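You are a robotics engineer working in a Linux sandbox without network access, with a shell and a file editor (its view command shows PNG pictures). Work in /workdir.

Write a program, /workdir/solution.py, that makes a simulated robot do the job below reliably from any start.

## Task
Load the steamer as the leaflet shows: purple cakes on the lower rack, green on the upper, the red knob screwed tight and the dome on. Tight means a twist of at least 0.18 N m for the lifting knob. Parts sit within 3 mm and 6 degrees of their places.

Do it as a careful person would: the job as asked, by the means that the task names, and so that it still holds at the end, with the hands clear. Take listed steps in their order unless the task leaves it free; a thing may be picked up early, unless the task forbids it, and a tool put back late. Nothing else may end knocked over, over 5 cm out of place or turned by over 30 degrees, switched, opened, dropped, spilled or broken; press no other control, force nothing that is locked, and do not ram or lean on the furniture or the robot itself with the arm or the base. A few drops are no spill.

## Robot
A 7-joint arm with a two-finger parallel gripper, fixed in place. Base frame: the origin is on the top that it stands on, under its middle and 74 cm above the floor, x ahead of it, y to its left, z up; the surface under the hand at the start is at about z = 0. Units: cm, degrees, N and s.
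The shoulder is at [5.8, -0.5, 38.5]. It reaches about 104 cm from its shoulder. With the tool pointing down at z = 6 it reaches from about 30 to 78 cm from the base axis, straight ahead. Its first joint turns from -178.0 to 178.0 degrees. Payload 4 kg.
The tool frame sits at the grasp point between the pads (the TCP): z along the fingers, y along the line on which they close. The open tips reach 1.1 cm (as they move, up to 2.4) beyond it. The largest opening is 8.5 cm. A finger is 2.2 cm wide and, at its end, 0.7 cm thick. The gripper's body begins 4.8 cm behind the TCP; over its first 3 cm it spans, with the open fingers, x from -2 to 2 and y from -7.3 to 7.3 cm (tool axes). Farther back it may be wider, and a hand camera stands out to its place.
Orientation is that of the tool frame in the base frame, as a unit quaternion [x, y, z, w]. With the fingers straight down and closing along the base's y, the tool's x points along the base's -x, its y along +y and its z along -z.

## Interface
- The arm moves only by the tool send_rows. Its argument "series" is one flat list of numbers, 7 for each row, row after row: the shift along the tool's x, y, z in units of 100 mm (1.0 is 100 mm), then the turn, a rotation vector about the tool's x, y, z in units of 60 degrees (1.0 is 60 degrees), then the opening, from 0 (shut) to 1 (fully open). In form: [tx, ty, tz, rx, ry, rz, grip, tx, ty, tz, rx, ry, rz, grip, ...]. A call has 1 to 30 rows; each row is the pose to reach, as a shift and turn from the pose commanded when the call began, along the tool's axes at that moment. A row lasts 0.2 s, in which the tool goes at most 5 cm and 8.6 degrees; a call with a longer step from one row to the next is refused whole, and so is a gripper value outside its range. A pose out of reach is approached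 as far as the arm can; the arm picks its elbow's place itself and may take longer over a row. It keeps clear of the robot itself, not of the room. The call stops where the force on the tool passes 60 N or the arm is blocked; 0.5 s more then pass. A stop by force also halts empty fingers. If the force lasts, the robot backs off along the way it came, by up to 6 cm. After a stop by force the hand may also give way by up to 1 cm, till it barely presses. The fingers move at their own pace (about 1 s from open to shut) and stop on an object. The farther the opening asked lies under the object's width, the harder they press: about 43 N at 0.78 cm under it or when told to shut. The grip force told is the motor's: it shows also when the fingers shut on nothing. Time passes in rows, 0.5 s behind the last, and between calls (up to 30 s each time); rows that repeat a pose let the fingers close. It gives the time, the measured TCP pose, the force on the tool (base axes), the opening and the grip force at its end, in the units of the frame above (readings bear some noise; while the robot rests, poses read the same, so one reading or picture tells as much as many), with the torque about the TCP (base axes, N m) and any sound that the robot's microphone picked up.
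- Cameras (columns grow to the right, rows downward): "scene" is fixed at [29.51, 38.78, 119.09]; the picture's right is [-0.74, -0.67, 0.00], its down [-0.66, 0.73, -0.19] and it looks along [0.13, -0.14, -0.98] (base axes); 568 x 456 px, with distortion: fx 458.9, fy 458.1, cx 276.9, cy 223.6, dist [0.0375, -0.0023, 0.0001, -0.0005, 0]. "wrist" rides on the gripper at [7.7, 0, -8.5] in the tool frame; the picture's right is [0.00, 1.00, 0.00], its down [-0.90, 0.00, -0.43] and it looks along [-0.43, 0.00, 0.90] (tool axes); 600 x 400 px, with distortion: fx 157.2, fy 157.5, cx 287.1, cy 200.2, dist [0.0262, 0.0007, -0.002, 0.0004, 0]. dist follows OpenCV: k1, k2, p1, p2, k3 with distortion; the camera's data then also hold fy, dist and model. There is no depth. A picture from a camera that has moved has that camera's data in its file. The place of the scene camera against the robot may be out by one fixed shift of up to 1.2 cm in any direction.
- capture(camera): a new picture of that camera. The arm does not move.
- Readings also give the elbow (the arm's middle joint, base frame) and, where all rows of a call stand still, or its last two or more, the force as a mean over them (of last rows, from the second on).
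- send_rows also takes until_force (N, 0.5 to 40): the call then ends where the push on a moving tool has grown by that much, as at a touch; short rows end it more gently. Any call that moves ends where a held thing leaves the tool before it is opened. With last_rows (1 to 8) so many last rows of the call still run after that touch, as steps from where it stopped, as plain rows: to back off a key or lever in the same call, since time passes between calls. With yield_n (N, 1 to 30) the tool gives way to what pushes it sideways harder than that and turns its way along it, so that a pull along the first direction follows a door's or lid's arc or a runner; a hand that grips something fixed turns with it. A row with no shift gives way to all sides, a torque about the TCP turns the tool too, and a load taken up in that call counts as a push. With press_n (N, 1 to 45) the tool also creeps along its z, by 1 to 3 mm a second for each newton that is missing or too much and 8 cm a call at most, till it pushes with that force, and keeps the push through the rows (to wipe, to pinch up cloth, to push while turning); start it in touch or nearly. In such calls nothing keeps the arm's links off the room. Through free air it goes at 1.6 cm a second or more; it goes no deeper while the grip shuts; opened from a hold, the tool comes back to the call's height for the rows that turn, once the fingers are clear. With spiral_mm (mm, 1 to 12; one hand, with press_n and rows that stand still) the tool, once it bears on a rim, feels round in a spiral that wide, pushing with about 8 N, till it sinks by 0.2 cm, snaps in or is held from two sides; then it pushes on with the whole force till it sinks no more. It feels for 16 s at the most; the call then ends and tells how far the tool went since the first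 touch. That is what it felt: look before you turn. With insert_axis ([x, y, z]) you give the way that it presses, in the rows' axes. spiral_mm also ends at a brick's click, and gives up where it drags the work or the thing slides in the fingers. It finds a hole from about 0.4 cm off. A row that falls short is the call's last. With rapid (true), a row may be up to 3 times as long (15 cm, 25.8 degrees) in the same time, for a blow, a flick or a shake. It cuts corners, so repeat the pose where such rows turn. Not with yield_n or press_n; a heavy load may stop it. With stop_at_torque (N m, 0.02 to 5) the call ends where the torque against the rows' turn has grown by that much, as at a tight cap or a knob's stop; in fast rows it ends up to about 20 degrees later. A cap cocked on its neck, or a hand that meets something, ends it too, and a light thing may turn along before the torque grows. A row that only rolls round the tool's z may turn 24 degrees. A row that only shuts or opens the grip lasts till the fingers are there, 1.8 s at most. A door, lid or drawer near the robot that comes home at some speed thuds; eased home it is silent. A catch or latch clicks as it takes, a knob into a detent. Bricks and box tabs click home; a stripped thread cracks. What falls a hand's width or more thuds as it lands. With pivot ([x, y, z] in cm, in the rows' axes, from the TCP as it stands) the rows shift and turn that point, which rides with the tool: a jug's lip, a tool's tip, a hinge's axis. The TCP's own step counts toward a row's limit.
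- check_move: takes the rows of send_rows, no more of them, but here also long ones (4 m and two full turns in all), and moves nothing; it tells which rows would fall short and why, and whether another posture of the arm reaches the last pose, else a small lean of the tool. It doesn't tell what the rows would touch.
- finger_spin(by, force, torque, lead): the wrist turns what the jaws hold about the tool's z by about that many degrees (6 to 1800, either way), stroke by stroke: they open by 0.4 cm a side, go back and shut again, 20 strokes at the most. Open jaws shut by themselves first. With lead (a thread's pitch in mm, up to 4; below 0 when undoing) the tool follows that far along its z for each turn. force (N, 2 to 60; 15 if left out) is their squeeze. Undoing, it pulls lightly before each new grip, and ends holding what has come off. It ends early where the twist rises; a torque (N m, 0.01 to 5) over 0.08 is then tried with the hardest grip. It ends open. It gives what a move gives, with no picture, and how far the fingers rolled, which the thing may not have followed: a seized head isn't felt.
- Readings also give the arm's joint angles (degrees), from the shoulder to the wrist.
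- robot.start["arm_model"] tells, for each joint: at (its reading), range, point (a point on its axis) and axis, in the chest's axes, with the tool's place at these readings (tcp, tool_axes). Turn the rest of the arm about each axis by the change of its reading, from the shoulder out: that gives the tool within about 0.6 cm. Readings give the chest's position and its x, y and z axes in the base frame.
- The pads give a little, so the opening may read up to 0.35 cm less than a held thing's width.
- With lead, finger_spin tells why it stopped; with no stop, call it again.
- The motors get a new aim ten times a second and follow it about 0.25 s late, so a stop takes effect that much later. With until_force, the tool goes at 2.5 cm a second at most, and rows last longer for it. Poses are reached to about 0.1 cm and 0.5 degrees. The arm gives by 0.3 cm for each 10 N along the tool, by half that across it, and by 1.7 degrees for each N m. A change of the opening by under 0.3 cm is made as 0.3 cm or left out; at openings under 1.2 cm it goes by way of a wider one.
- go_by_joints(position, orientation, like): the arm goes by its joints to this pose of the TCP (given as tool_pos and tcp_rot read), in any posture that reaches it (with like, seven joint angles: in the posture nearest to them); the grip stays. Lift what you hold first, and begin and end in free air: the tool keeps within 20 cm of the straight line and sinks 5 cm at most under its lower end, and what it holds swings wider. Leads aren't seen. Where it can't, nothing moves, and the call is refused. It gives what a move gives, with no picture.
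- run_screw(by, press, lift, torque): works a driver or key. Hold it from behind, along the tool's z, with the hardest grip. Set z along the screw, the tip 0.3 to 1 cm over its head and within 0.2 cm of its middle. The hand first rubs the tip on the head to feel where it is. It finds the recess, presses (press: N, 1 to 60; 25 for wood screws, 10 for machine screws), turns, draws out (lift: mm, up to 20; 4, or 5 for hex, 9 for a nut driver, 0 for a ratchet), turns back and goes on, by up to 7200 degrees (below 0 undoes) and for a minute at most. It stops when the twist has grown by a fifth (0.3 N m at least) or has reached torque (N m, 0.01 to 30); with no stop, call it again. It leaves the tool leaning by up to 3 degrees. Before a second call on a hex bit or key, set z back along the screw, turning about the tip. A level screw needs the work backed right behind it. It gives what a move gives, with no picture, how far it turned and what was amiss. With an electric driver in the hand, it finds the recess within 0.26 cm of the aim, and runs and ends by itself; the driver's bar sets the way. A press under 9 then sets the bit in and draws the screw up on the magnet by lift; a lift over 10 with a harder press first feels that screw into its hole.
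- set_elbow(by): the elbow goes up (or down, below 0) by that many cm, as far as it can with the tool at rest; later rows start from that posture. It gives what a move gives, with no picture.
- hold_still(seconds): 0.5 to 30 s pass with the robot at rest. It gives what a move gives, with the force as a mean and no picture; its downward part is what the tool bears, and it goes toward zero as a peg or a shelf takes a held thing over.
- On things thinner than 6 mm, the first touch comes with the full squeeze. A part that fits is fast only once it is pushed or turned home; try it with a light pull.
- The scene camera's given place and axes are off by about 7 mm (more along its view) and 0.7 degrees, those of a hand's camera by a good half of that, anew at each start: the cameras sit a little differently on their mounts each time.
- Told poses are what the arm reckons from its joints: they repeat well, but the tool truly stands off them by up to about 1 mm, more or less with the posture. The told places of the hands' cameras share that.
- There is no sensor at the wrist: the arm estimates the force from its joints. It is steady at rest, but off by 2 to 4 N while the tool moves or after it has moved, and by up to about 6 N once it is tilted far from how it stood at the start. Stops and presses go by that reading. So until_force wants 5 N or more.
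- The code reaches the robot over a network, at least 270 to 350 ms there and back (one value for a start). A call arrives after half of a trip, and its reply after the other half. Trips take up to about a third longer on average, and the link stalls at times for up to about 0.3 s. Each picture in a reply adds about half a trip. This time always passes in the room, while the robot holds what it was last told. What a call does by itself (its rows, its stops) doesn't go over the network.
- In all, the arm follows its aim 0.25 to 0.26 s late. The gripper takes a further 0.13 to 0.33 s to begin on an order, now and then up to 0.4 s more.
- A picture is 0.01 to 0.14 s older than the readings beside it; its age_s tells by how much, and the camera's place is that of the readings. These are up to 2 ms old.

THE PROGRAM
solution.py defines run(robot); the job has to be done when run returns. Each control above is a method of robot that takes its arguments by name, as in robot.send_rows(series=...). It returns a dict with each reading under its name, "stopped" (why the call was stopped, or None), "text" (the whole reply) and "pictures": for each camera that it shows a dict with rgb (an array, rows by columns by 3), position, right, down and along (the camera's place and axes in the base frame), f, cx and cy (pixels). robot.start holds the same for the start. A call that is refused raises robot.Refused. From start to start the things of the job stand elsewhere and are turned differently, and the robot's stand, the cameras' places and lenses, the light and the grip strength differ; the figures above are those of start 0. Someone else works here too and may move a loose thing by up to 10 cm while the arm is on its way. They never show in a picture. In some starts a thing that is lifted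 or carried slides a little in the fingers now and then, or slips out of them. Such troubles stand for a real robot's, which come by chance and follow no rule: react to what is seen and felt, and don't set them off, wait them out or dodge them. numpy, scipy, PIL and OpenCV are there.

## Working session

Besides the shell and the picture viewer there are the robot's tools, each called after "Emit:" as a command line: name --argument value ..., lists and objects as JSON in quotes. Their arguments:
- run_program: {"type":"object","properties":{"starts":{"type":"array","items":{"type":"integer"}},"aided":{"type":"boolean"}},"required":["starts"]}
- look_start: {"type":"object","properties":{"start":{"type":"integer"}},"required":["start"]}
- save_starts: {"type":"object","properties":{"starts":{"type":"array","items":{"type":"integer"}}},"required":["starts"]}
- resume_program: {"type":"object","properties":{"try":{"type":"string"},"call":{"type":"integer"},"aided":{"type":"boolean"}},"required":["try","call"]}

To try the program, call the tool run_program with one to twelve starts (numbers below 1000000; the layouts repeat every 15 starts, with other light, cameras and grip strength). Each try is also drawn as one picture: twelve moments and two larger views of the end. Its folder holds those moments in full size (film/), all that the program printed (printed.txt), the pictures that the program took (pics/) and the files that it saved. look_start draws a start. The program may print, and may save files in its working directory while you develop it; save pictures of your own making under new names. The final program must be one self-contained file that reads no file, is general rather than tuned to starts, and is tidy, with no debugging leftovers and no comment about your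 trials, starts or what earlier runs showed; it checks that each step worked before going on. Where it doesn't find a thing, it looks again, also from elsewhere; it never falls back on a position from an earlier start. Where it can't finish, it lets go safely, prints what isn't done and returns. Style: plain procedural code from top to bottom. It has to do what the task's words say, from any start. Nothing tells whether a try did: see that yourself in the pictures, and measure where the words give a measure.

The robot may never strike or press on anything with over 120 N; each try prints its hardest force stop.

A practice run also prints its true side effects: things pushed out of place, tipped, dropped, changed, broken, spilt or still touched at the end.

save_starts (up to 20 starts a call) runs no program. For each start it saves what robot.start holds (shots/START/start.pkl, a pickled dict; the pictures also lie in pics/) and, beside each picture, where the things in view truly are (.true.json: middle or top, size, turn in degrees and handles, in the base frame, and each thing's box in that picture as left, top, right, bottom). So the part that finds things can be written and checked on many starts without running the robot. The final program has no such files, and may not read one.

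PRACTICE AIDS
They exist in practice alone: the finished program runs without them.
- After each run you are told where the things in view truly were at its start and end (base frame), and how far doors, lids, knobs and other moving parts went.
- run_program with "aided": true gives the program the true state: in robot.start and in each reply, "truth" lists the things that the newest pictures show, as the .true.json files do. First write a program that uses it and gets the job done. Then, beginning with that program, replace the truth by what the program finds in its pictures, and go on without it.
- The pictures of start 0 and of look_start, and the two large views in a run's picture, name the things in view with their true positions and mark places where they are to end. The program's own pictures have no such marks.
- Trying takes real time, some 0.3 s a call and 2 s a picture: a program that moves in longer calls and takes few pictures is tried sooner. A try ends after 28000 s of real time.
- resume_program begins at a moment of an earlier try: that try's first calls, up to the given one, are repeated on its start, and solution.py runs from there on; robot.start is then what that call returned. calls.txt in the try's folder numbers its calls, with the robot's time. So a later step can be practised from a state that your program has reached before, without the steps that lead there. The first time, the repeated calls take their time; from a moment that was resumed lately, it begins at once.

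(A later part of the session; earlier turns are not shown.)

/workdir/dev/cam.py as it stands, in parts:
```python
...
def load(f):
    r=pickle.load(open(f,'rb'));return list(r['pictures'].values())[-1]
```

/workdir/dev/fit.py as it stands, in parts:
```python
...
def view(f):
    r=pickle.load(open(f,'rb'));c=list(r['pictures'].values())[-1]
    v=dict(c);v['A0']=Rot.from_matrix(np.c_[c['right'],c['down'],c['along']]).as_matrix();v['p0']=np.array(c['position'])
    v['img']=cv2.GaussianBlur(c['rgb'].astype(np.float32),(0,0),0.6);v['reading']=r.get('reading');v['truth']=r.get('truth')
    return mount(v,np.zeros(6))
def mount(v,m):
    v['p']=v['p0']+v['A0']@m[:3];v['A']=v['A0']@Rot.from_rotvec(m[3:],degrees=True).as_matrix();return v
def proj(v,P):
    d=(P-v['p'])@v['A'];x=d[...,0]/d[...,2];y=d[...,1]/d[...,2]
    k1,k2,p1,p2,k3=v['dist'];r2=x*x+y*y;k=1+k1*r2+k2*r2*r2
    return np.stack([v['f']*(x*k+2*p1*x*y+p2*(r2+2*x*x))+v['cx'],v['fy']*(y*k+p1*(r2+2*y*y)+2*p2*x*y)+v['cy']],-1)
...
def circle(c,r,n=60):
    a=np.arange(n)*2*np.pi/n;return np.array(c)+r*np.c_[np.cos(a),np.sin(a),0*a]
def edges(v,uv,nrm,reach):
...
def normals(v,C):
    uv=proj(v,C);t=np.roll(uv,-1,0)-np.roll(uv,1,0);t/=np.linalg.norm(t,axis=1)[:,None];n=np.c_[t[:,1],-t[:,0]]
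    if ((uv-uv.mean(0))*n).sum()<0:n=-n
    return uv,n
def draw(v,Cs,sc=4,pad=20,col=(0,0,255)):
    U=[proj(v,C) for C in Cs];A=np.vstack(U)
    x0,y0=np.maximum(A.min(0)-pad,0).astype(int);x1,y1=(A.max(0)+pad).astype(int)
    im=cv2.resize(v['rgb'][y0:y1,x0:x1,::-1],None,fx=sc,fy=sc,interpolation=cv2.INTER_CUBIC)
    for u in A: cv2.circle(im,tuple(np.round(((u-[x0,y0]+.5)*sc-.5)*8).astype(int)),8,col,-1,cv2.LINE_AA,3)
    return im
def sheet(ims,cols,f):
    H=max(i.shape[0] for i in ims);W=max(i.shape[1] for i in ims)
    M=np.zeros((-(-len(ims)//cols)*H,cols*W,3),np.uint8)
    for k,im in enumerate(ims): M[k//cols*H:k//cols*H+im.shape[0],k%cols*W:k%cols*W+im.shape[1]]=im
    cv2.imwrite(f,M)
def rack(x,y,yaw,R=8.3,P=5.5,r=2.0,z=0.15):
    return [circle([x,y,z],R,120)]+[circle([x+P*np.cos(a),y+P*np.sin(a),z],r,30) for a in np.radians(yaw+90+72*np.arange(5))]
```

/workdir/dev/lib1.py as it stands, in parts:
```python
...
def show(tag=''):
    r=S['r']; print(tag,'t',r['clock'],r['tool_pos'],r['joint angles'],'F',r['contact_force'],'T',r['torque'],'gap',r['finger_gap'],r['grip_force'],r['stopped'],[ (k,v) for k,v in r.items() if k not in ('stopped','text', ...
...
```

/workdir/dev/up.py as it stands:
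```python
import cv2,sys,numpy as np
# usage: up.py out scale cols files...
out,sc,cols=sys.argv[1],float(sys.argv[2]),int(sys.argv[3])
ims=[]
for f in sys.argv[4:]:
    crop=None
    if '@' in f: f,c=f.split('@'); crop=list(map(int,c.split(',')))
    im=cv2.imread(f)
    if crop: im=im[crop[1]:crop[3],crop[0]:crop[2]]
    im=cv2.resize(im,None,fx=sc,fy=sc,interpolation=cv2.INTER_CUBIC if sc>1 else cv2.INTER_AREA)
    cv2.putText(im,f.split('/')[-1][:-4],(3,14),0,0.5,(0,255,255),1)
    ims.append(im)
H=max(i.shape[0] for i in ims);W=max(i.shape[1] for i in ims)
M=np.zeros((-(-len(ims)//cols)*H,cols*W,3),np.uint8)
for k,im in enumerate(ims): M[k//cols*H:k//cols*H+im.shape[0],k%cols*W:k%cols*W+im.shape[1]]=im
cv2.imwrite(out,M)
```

Emit:
run_program --starts '[0]'

```text
start 0: the program ran to its end; ended at 235 s after 156 calls; force stops 0; side effects: none; picture: runs/006_start0/film.png
truly, at the start (base frame, cm): spacer tube middle [44.9, 20.1, 1.6], turned 22.0 degrees; steaming rack middle [60.5, 30.6, 1.2], turned -132.0 degrees; purple cake cup middle [35.0, 24.5, 1.9], turned 173.0 degrees; purple cake cup middle [30.2, 9.6, 1.9], turned -36.0 degrees; purple cake cup middle [82.8, 41.2, 1.9], turned 161.0 degrees; purple cake cup middle [33.2, 0.7, 1.9], turned 55.0 degrees; purple cake cup middle [24.3, -24.3, 1.9], turned 102.0 degrees; spacer tube middle [64.9, 0.6, 1.6], turned 74.0 degrees; steaming rack middle [74.5, 18.3, 1.2], turned -135.0 degrees; green cake cup middle [38.4, 37.6, 1.9], turned 73.0 degrees; green cake cup middle [97.1, 18.4, 1.9], turned 28.0 degrees; green cake cup middle [20.6, 4.3, 1.9], turned -157.0 degrees; green cake cup middle [28.6, -11.7, 1.9], turned -52.0 degrees; green cake cup middle [86.7, 27.6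, 1.9], turned 59.0 degrees; glass dome middle [44.5, -20.6, 7.6], turned -130.0 degrees; lifting knob middle [39.5, 17.8, 1.2], turned -143.0 degrees
truly, at the end (base frame, cm): spacer tube middle [35.6, 19.9, 1.6], turned 24.0 degrees; steaming rack middle [60.5, 30.6, 1.2], turned -132.0 degrees; purple cake cup middle [35.0, 24.5, 1.9], turned 173.0 degrees; purple cake cup middle [30.2, 9.6, 1.9], turned -36.0 degrees; purple cake cup middle [82.8, 41.2, 1.9], turned 161.0 degrees; purple cake cup middle [33.2, 0.7, 1.9], turned 55.0 degrees; purple cake cup middle [24.3, -24.3, 1.9], turned 102.0 degrees; spacer tube middle [64.9, 0.6, 1.6], turned 74.0 degrees; steaming rack middle [74.5, 18.3, 1.2], turned -135.0 degrees; green cake cup middle [38.5, 37.6, 1.9], turned 74.0 degrees; green cake cup middle [97.1, 18.4, 1.9], turned 28.0 degrees; green cake cup middle [20.6, 4.3, 1.9], turned -157.0 degrees; green cake cup middle [28.6, -11.7, 1.9], turned -52.0 degrees; green cake cup middle [86.7, 27.6, 1.9], turned 59.0 degrees; glass dome middle [44.5, -20.6, 7.6], turned -130.0 degrees; lifting knob middle [48.2, 47.8, 1.2], turned 163.0 degrees
8.39, 37.61, 3.8] [55.8, 55.6, 10.7, 96.6, -18.4, 29.4, 11.5] F [-0.3, -0.5, 1.2] T [0.14, -0.14, -0.12] gap 4.67 18.3 None [('mean force', [-0.22, -0.56, 0.96])]
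('grip', 4.0) t 135.8 [38.39, 37.61, 3.8] [55.8, 55.6, 10.7, 96.6, -18.4, 29.4, 11.5] F [-0.5, -0.9, 3.1] T [0.19, -0.13, -0.15] gap 4.67 25.4 None [('mean force', [-0.55, -0.93, 2.89])]
lifted t 137.5 [38.36, 37.59, 9.91] [58.1, 48.6, 14.5, 96.9, -18.5, 36.7, 11.7] F [0.4, -0.4, -1.2] T [0.12, 0.13, -0.24] gap 4.67 25.1 None []
hard t 139.5 [38.38, 37.61, 9.88] [58.0, 48.7, 14.3, 96.8, -18.3, 36.7, 11.5] F [0.5, -0.4, -1.3] T [0.16, 0.11, -0.25] gap 4.67 41.8 None [('mean force', [0.53, -0.4, -1.34])]
knob t 151.3 [39.53, 17.75, 3.32] [27.0, 50.6, -1.1, 119.3, 5.1, 10.2, 66.9] F [0.6, -0.3, 0.3] T [0.08, 0.11, -0.2] gap 3.16 16.4 None [('mean force', [0.56, -0.33, 0.34])]
(45, 0, 5) t 163.3 [48.03, 48.04, 4.89] [54.7, 67.5, 13.8, 60.0, -15.4, 54.4, 5.0] F [0.8, -0.1, -0.6] T [0.13, 0.26, -0.11] gap 8.53 0.1 None []
(135, 0, 5) t 168.1 [47.97, 47.98, 4.96] [46.0, 67.2, -6.4, 60.4, 7.5, 52.7, 81.7] F [1.1, -0.6, -0.6] T [0.21, 0.13, -0.19] gap 8.53 0.0 None []
(45, 40, 5) t 172.7 [47.98, 48.0, 4.97] [35.9, 63.4, -21.2, 105.6, -28.1, -32.2, 36.4] F [1.2, -0.6, -0.7] T [0.12, 0.08, -0.06] gap 8.53 0.0 None []
(135, -45, 5.8) t 180.8 [49.46, 46.6, 5.78] [77.6, 84.9, 40.7, 42.1, 1.1, 74.2, 68.2] F [4.2, -0.4, 0.6] T [0.1, 0.46, -0.38] gap 8.53 0.0 None []
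(135, -55, 6.5) t 185.0 [52.31, 43.68, 6.47] [77.2, 89.0, 43.4, 39.8, 6.8, 77.2, 66.2] F [2.8, 0.2, 0.8] T [0.01, 0.36, -0.35] gap 8.53 0.1 None []
spacer t 198.7 [44.87, 20.03, 4.29] [44.3, 53.7, 25.6, 109.1, -47.2, 28.3, 45.3] F [0.3, -0.3, -0.3] T [0.2, 0.1, -0.17] gap 1.88 0.1 None [('mean force', [0.38, -0.34, -0.36])]
(45, 0, 5) t 211.2 [58.03, 44.97, 5.06] [50.9, 76.3, 33.4, 42.7, -34.9, 67.9, 17.5] F [-0.2, 0.1, 0.0] T [0.06, 0.0, -0.25] gap 8.53 0.0 None []
(135, 0, 5) t 215.9 [57.98, 45.07, 4.99] [46.8, 74.7, 19.6, 42.7, -21.2, 64.8, 102.6] F [1.3, 0.2, 0.5] T [0.06, 0.26, -0.14] gap 8.53 0.1 None []
(45, 40, 5) t 219.9 [58.01, 44.97, 5.01] [14.1, 72.8, -42.1, 94.7, -44.0, -30.9, 77.5] F [0.3, -0.1, 0.1] T [0.1, -0.11, -0.2] gap 8.53 0.1 None []
(135, -45, 5.8) t 226.4 [59.45, 43.57, 5.81] [68.8, 90.4, 55.5, 31.6, -12.8, 75.5, 79.2] F [2.1, -0.3, 1.4] T [0.26, 0.35, -0.27] gap 8.53 0.1 None []
(135, -55, 6.5) t 230.4 [62.21, 40.76, 6.49] [67.8, 94.3, 58.3, 28.5, -6.5, 77.5, 76.0] F [2.3, 0.2, 0.7] T [0.03, 0.21, -0.39] gap 8.53 0.0 None []
```

```bash
cd /workdir; R=runs/006_start0; cut -c1-150 $R/printed.txt | head -34; python3 dev/up.py dev/a.png 1 3 $R/pan?.png $R/dome?.png; python3 dev/up.py dev/b.png 2.2 5 $(for n in cup0 cup2 cup3 cup4 cuph0 cuph1 cuph3 knobh0 knobh1 knob0 knob2 knob3 knob4 spach0; do echo $R/$n.png@205,110,369,310; done)
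```

```text
 t 0.0 [54.16, 4.36, 31.13] [-27.4, 40.4, -57.5, 85.7, 34.7, 73.0, 146.0] F [0.0, 0.0, 0.0] T [0.0, 0.0, 0.0] gap 8.53 0.0 None []
(150, 0, 7) t 5.2 [60.44, 30.54, 7.02] [13.7, 69.1, -36.6, 64.0, 40.9, 58.6, 97.7] F [0.4, 0.9, 0.0] T [-0.12, 0.05, -0.24] gap 8.53 0.1 None []
(150, 0, 16) t 8.3 [56.49, 23.67, 15.96] [4.4, 55.5, -40.0, 79.1, 37.5, 59.5, 98.5] F [1.6, 0.5, 0.3] T [-0.04, 0.3, -0.1] gap 8.53 0.0 None []
(30, 0, 7) t 13.6 [60.46, 30.62, 7.07] [24.7, 64.0, -10.0, 64.4, 11.3, 52.3, -6.0] F [-0.3, -1.2, 0.8] T [0.41, -0.04, -0.16] gap 8.53 0.1 None []
(30, 0, 16) t 15.5 [64.46, 23.66, 16.01] [17.0, 57.5, -11.3, 60.4, 10.5, 62.9, 1.8] F [0.1, -0.8, -0.9] T [0.32, 0.14, -0.05] gap 8.53 0.0 None []
(-90, 0, 16) t 21.1 [66.56, 30.53, 16.08] [31.6, 64.5, 15.3, 44.1, -14.2, 72.8, -110.5] F [0.8, 0.3, 0.6] T [0.07, 0.09, -0.15] gap 8.53 0.1 None []
(-90, 0, 7) t 24.2 [60.6, 30.58, 6.92] [35.3, 64.0, 13.9, 64.3, -15.8, 53.5, -109.8] F [0.7, -1.0, 0.8] T [0.18, 0.15, -0.18] gap 8.53 0.1 None []
(0, 15, 8) t 28.9 [60.53, 30.55, 7.88] [33.3, 56.6, 0.2, 82.9, 16.6, 28.7, -46.9] F [1.2, 0.5, 0.2] T [-0.01, 0.15, -0.16] gap 8.53 0.2 None []
(30, 0, 28) t 32.2 [60.49, 30.51, 28.01] [22.1, 50.5, -17.6, 53.4, 13.6, 77.8, -6.5] F [0.5, -0.5, 0.2] T [0.26, 0.1, -0.13] gap 8.53 0.0 None []
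(120, 0, 18) t 36.9 [52.33, 7.02, 18.03] [-16.3, 44.4, -39.7, 98.7, 35.3, 50.1, 80.6] F [0.2, 0.7, 0.8] T [-0.09, 0.01, -0.12] gap 8.53 0.1 None []
(0, 0, 18) t 42.2 [52.27, 7.02, 17.98] [3.0, 37.7, -8.3, 99.7, 7.5, 43.2, -14.9] F [0.6, -0.3, -0.7] T [0.18, 0.16, -0.14] gap 8.53 0.0 None []
(-120, 0, 18) t 47.8 [52.29, 7.1, 17.96] [25.3, 38.9, 25.5, 100.5, -22.0, 45.7, -108.9] F [0.2, -0.6, 0.0] T [0.24, -0.01, -0.23] gap 8.53 0.1 None []
(0, 25, 20) t 53.3 [52.27, 7.1, 19.97] [17.1, 27.3, 7.0, 125.0, 26.3, 3.8, -37.4] F [0.4, -0.9, 0.8] T [0.22, 0.08, -0.1] gap 8.53 0.1 None []
(90, -45, 18) t 59.6 [52.32, 2.13, 18.01] [17.3, 52.9, -16.6, 90.2, 52.2, 76.6, 28.7] F [3.3, -0.9, -0.2] T [0.07, 0.4, -0.44] gap 8.53 0.0 None []
(90, -45, 10.5) t 63.9 [52.34, 12.05, 10.44] [27.0, 65.7, -17.0, 76.8, 49.4, 80.4, 23.9] F [2.2, -0.1, 0.1] T [-0.11, 0.36, -0.41] gap 8.53 0.1 None [
(60, 0, 20) t 71.2 [44.46, -20.62, 19.97] [-44.0, 34.6, -22.9, 104.7, 18.4, 44.3, 71.6] F [0.2, -1.0, 0.4] T [0.21, -0.08, -0.13] gap 8.53 0.1 None []
(-30, 0, 20) t 75.0 [44.53, -20.62, 20.03] [-26.1, 32.0, 2.7, 105.5, -1.5, 42.4, -0.6] F [0.7, 0.2, -0.1] T [0.03, 0.22, -0.18] gap 8.53 0.1 None []
(-120, 0, 20) t 78.7 [44.47, -20.64, 20.0] [-9.5, 33.9, 27.7, 106.0, -21.4, 45.3, -71.5] F [0.8, -1.5, 0.1] T [0.26, 0.06, -0.08] gap 8.53 0.0 None []
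(0, 0, 30) t 82.9 [44.49, -20.58, 30.03] [-30.2, 23.7, -2.6, 97.1, 1.2, 59.6, 27.3] F [0.4, -0.8, -0.2] T [0.19, 0.01, -0.26] gap 8.53 0.1 None []
(80, -45, 20) t 87.9 [44.15, -22.57, 20.02] [-1.7, 41.7, -0.4, 111.6, 59.6, 54.7, 33.0] F [2.1, -1.4, -0.4] T [0.13, 0.25, -0.25] gap 8.53 0.1 None []
(80, -45, 14) t 92.6 [46.42, -9.7, 14.02] [12.2, 51.8, -4.1, 104.3, 51.6, 60.5, 23.6] F [3.0, -0.6, 0.9] T [0.25, 0.35, -0.36] gap 8.53 0.1 None []
(45, 0, 6) t 102.2 [38.37, 37.58, 5.94] [42.5, 53.7, -10.8, 96.1, 16.8, 31.9, -18.4] F [0.9, -1.2, 1.0] T [0.36, 0.11, -0.17] gap 8.53 0.2 None []
(135, 0, 6) t 107.1 [38.44, 37.67, 5.96] [29.6, 58.7, -32.6, 95.2, 45.7, 40.3, 48.7] F [0.2, -0.3, -0.5] T [0.08, 0.13, -0.21] gap 8.53 0.0 None []
(45, 40, 6) t 112.1 [38.37, 37.61, 5.96] [54.5, 58.4, 3.5, 132.8, -3.3, -50.9, -5.9] F [0.9, 0.3, -0.4] T [0.02, 0.0, -0.16] gap 8.53 0.1 None []
(135, -45, 5.8) t 118.4 [39.84, 36.18, 5.82] [79.2, 68.0, 15.4, 82.5, 31.4, 56.4, 40.9] F [2.5, -0.9, 2.1] T [0.32, 0.38, -0.37] gap 8.53 0.0 None []
(135, -55, 6.5) t 122.5 [42.64, 33.41, 6.53] [81.4, 72.6, 20.4, 81.2, 33.8, 59.9, 38.5] F [2.0, -1.1, 1.0] T [0.15, 0.26, -0.22] gap 8.53 0.2 None []
('grip', 5.0) t 131.4 [38.39, 37.61, 3.78] [55.8, 55.6, 10.6, 96.6, -18.4, 29.4, 11.5] F [-0.3, -0.5, 0.7] T [0.19, -0.14, -0.11] gap 5.05 0.1 None [(
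('grip', 4.6) t 132.9 [38.39, 37.61, 3.78] [55.8, 55.6, 10.7, 96.6, -18.4, 29.4, 11.5] F [-0.3, -0.5, 0.7] T [0.17, -0.18, -0.11] gap 4.67 0.6 None [(
('grip', 4.3) t 134.3 [38.39, 37.61, 3.8] [55.8, 55.6, 10.7, 96.6, -18.4, 29.4, 11.5] F [-0.3, -0.5, 1.2] T [0.14, -0.14, -0.12] gap 4.67 18.3 None [(
('grip', 4.0) t 135.8 [38.39, 37.61, 3.8] [55.8, 55.6, 10.7, 96.6, -18.4, 29.4, 11.5] F [-0.5, -0.9, 3.1] T [0.19, -0.13, -0.15] gap 4.67 25.4 None [(
lifted t 137.5 [38.36, 37.59, 9.91] [58.1, 48.6, 14.5, 96.9, -18.5, 36.7, 11.7] F [0.4, -0.4, -1.2] T [0.12, 0.13, -0.24] gap 4.67 25.1 None []
hard t 139.5 [38.38, 37.61, 9.88] [58.0, 48.7, 14.3, 96.8, -18.3, 36.7, 11.5] F [0.5, -0.4, -1.3] T [0.16, 0.11, -0.25] gap 4.67 41.8 None [('mean for
knob t 151.3 [39.53, 17.75, 3.32] [27.0, 50.6, -1.1, 119.3, 5.1, 10.2, 66.9] F [0.6, -0.3, 0.3] T [0.08, 0.11, -0.2] gap 3.16 16.4 None [('mean force'
(45, 0, 5) t 163.3 [48.03, 48.04, 4.89] [54.7, 67.5, 13.8, 60.0, -15.4, 54.4, 5.0] F [0.8, -0.1, -0.6] T [0.13, 0.26, -0.11] gap 8.53 0.1 None []
```

View /workdir/dev/a.png

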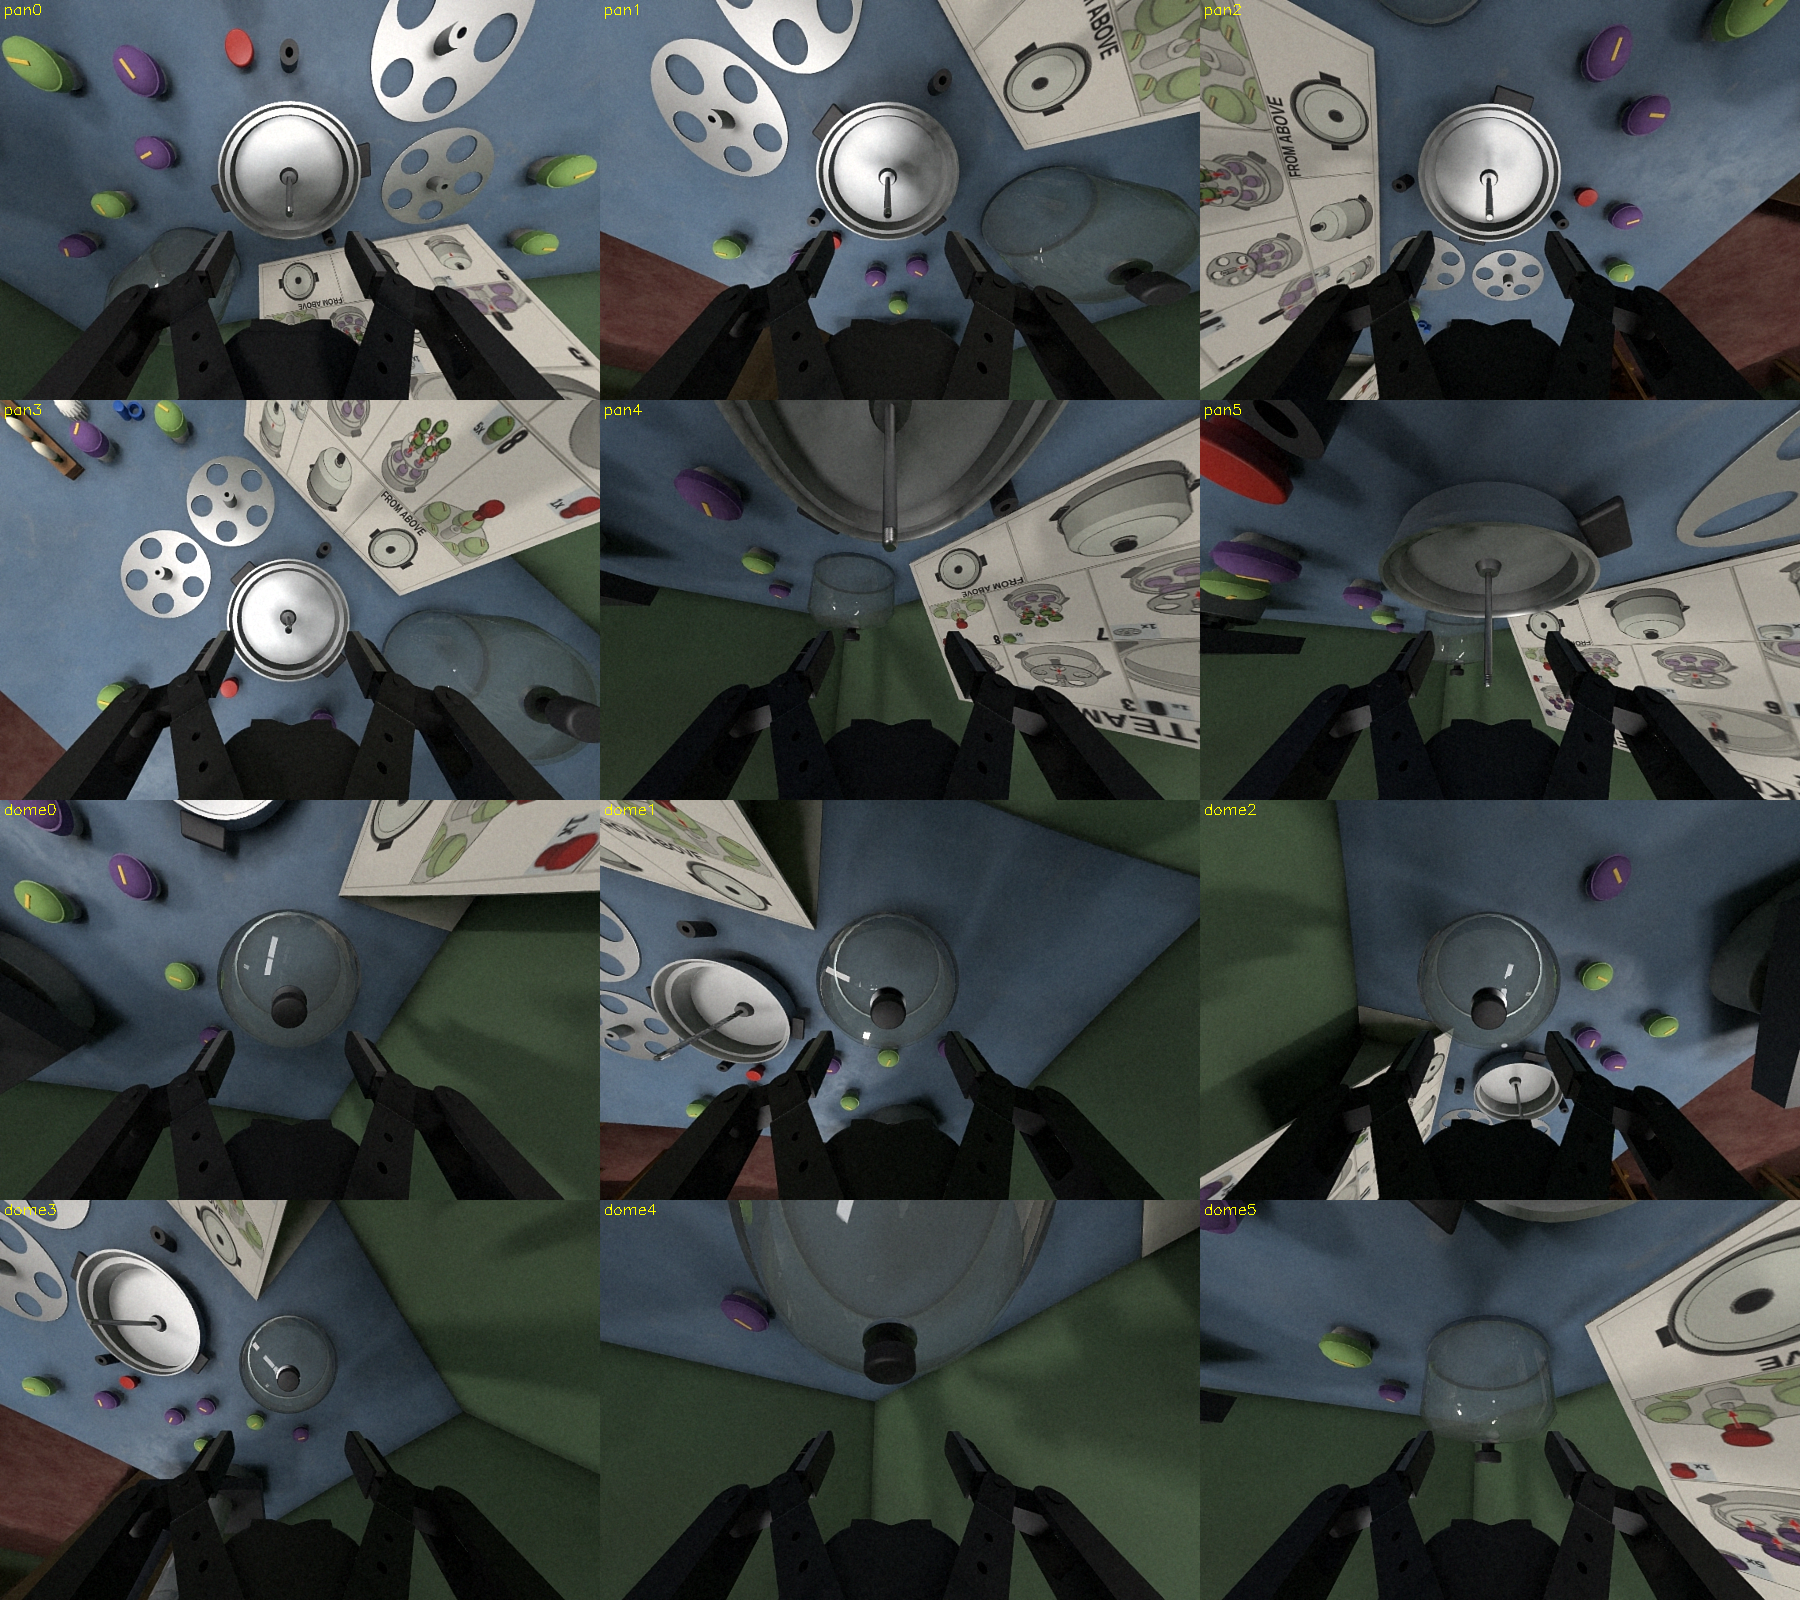

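View /workdir/dev/b.png

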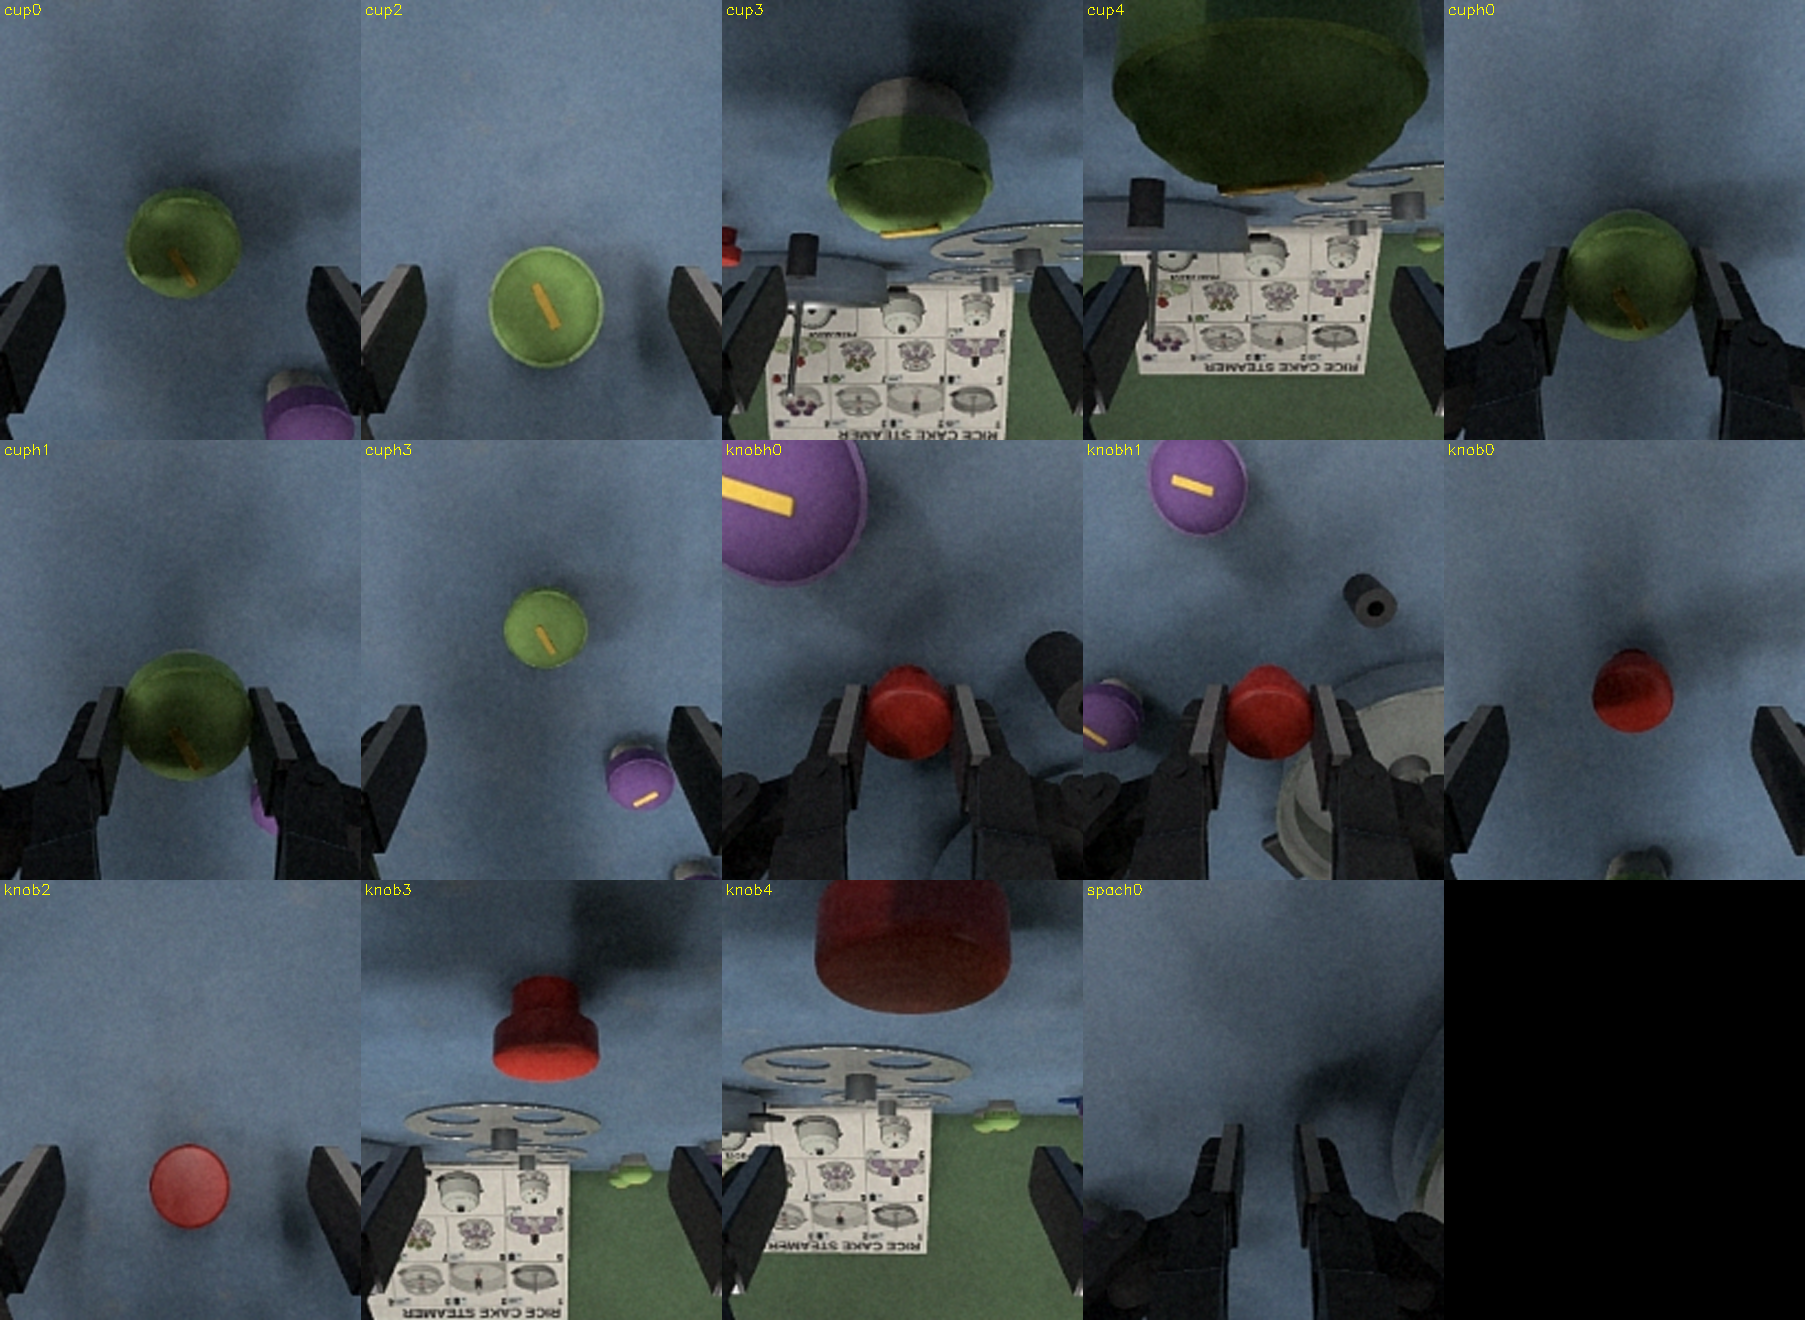

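```bash
cd /workdir; cat >> dev/fit.py <<'E'
def calib(V,c,yaw):
    x=np.r_[np.zeros(6),c,yaw,8.36,5.6,2.05,0]
    for reach in (8,6,4,3,2,2):
        obs=[]
        for v in V:
            mount(v,x[:6]);o=[]
            for j,C in enumerate(rack(*x[6:12])):
                uv,n=normals(v,C);off,w=edges(v,uv,n,reach)
                o.append((uv+off[:,None]*n,n*(1 if j==0 else -1),(w>8)*((uv[:,1]<228)|(abs(uv[:,0]-287)<55))))
            obs.append([np.concatenate(a) for a in zip(*o)])
        def res(x,split=False):
            C=np.vstack(rack(*x[6:12]))
            r=[(((proj(mount(v,x[:6]),C)-q)*n).sum(1)+x[12])*w for v,(q,n,w) in zip(V,obs)]
            return r if split else np.concatenate(r)
        x=least_squares(res,x,loss='cauchy',f_scale=reach/5).x
    print(x,np.array([np.median(abs(r[r!=0])) for r in res(x,1)]))
    return x[:6]
def hull(v,P,step=1.5):
    uv=proj(v,P);h=cv2.convexHull(uv.astype(np.float32),returnPoints=False)[:,0];Q=[];I=[]
    for a,b in zip(h,np.roll(h,-1)):
        n=max(1,int(np.linalg.norm(uv[a]-uv[b])/step))
        for k in range(n): I.append((a,b,(k+.5)/n))
    I=np.array(I);a,b,t=I[:,0].astype(int),I[:,1].astype(int),I[:,2:]
    d=uv[b]-uv[a];n=np.c_[d[:,1],-d[:,0]]/np.linalg.norm(d,axis=1)[:,None]
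    return a,b,t,n
def side(v,c,w,z0,z1,sc):
    d=np.r_[c,0]-v['p'];e=np.array([-d[1],d[0],0]);e/=np.linalg.norm(e)
    Z,A=np.meshgrid(np.arange(z1,z0,-1/sc),np.arange(-w,w,1/sc),indexing='ij')
    uv=proj(v,np.r_[c,0]+A[...,None]*e+Z[...,None]*np.array([0,0,1])).astype(np.float32)
    im=cv2.remap(v['rgb'],uv[...,0],uv[...,1],cv2.INTER_CUBIC)[:,:,::-1]
    im=(255*(im/255.)**0.55).astype(np.uint8).copy()
    for a in range(int(-w),int(w)+1): cv2.line(im,(int((a+w)*sc),0),(int((a+w)*sc),9999),(0,255,255),1)
    for z in range(int(z0),int(z1)+1): cv2.line(im,(0,int((z1-z)*sc)),(9999,int((z1-z)*sc)),(0,255,255),1);cv2.putText(im,str(z),(0,int((z1-z)*sc)-2),0,.5,(0,0,255))
    return im
E
cat > dev/c2.py <<'E'
import sys;sys.path.insert(0,'dev')
from fit import *
D='runs/006_start0/'
m=calib([view(D+f'cal{k}.pkl') for k in range(8)],[60.5,30.6],-132);np.save('dev/m0.npy',m)
L=lambda n:mount(view(D+n+'.pkl'),m)
sheet([side(L('cup3'),[38.4,37.6],3,-2,5,80),side(L('knob3'),[48.2,47.8],3,-2,5,80),side(L('pan4'),[52.3,7.1],3,8,15,80),side(L('pan5'),[52.3,7.1],3,-1,6,80),side(L('dome5'),[44.5,-20.6],3,10,17,80),side(L('dome4'),[44.5,-20.6],3,10,17,80)],3,'dev/a.png')
E
python3 dev/c2.py
```

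```text
[  -0.174   -0.143   -0.076    0.244   -0.051    0.034   60.394   30.721 -132.338    8.376    5.607    2.051    0.11 ] [0.282 0.123 0.101 0.08  0.193 0.15  0.338 0.111]
```

View /workdir/dev/a.png

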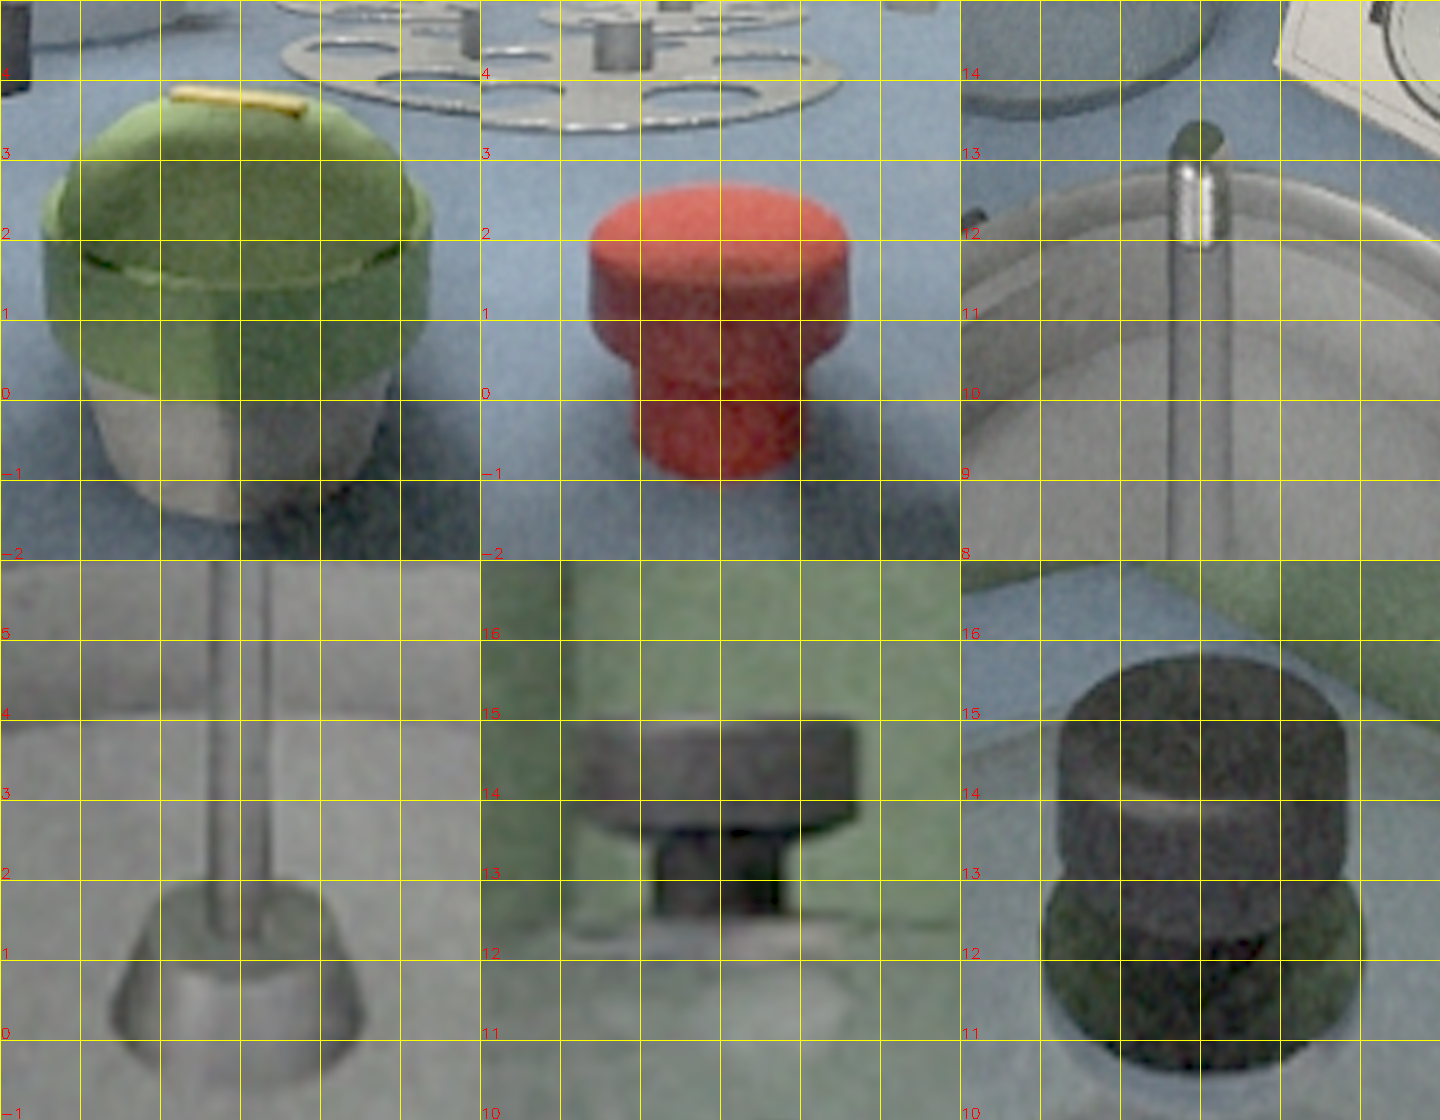

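```bash
cd /workdir; cat > dev/c3.py <<'E'
import sys;sys.path.insert(0,'dev')
from fit import *
D='runs/006_start0/'
m=np.load('dev/m0.npy')
L=lambda n:mount(view(D+n+'.pkl'),m)
def fitshape(V,x,parts,rings,reaches=(4,3,2,1.5,1.5),thr=4):
    # parts(x): list of convex ring lists; rings(x): list of (r,z,side)
    n=len(V);x=np.r_[x,np.zeros(2*n)];k=len(x)-2*n
    def pts(x,j):
        c=x[:2]+x[k+2*j:k+2*j+2]
        return [np.vstack([circle([*c,z],r,48) for r,z in p]) for p in parts(x)],[circle([*c,z],r,72) for r,z,_ in rings(x)]
    for reach in reaches:
        obs=[];show=[]
        for j,v in enumerate(V):
            Ps,Cs=pts(x,j);o=[];o2=[];sh=[]
            H=[cv2.convexHull(proj(v,P).astype(np.float32)) for P in Ps]
            for i,P in enumerate(Ps):
                a,b,t,nr=hull(v,P);Q=P[a]*(1-t)+P[b]*t;uv=proj(v,Q)
                ok=np.array([all(cv2.pointPolygonTest(h,tuple(map(float,u)),True)<-0.5 for q,h in enumerate(H) if q!=i) for u in uv])
                off,w=edges(v,uv,nr,reach);ok&=(w>thr)&(uv[:,1]>3);o.append((a,b,t,uv+off[:,None]*nr,nr,ok));sh.append(Q[ok])
            for C,(r,z,sd) in zip(Cs,rings(x)):
                uv,nr=normals(v,C);off,w=edges(v,uv,nr,reach);c=C.mean(0);f=((C-c)@(v['p']-c))/r/np.linalg.norm((v['p']-c)[:2])
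                ok=(w>thr)&(uv[:,1]>3)&({0:f>-2,1:f>0.3,-1:f<-0.3}[sd]);o2.append((uv+off[:,None]*nr,nr,ok));sh.append(C[ok])
            obs.append((o,o2));show.append(sh)
        def res(x):
            R=[x[k:]*10]
            for j,(v,(o,o2)) in enumerate(zip(V,obs)):
                Ps,Cs=pts(x,j)
                for P,(a,b,t,q,nr,ok) in zip(Ps,o): R.append((((proj(v,P[a]*(1-t)+P[b]*t)-q)*nr).sum(1))[ok])
                for C,(q,nr,ok) in zip(Cs,o2): R.append((((proj(v,C)-q)*nr).sum(1))[ok])
            return np.concatenate(R)
        s=least_squares(res,x,loss='cauchy',f_scale=reach/4);x=s.x
    print(x[:k],x[k:],np.median(abs(s.fun)))
    return [draw(v,[a for a in sh if len(a)],SC,6) for v,sh in zip(V,show)]
ims=[];SC=4
print('cup rb,z0,z1,r0,cake r, top')
ims+=fitshape([L(n) for n in('cup0','cup1','cup2','cup3')],[38.3,37.7,2.35,1.7,2.7,1.65,2.15,3.7],lambda x:[[(x[2],x[3]),(x[2],x[4])],[(x[5],0),(1.95,x[3])],[(x[6]*np.cos(a),2.7+(x[7]-2.7)*np.sin(a)) for a in np.linspace(0,1.5,8)]],lambda x:[])
print('knob rh,z0,z1,rs,chamfer')
ims+=fitshape([L(n) for n in('knob0','knob1','knob2','knob3','knob4')],[48.1,47.9,1.6,1.2,2.4,1.1,.15],lambda x:[[(x[2],x[3]),(x[2],x[4]-x[6]),(x[2]-x[6],x[4])],[(x[5],0),(x[5],x[3])]],lambda x:[])[1:]
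print('dome knob r z0 z1 rbase zbase')
ims+=fitshape([L(n) for n in('dome0','dome1','dome2','dome4','dome5')],[44.5,-20.5,1.8,13.9,15.2],lambda x:[[(x[2],x[3]),(x[2],x[4]-.15),(x[2]-.15,x[4])]],lambda x:[])[1:]
sheet(ims,4,'dev/a.png');SC=3
print('pan rim ro, zr, ri, ledge r, z, floor r, z')
ims=fitshape([L(n) for n in('pan0','pan1','pan2','pan3','pan5')],[52.27,7.2,10.3,4.6,9.8,9.0,3.4,8.6,0.3],lambda x:[],lambda x:[(x[2],x[3],0),(x[4],x[3],0),(x[5],x[6],-1),(x[7],x[8],-1)],reaches=(2,2,1.5,1.5,1.2))
sheet(ims,3,'dev/b.png')
E
python3 dev/c3.py
```

```text
cup rb,z0,z1,r0,cake r, top
[38.303 37.664  2.319  1.529  2.408  1.701  2.14   3.818] [ 0.013  0.018 -0.011  0.002  0.072 -0.096 -0.022 -0.004] 0.2257574437204797
knob rh,z0,z1,rs,chamfer
[48.037 47.968  1.557  1.377  2.315  1.061  0.082] [ 0.065  0.011 -0.007 -0.01   0.042 -0.067 -0.107  0.079 -0.021  0.   ] 0.18393407488763522
dome knob r z0 z1 rbase zbase
[ 44.523 -20.511   1.8    13.738  15.013] [-0.004 -0.002  0.009  0.023  0.06   0.002 -0.005 -0.152 -0.061 -0.008] 0.10351837345877772
pan rim ro, zr, ri, ledge r, z, floor r, z
[52.3    7.239 10.308  4.408  9.972  8.928  3.376  8.134  0.811] [-0.023  0.018  0.008 -0.    -0.006  0.012  0.034 -0.026 -0.002 -0.096] 0.13782190026676716
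```

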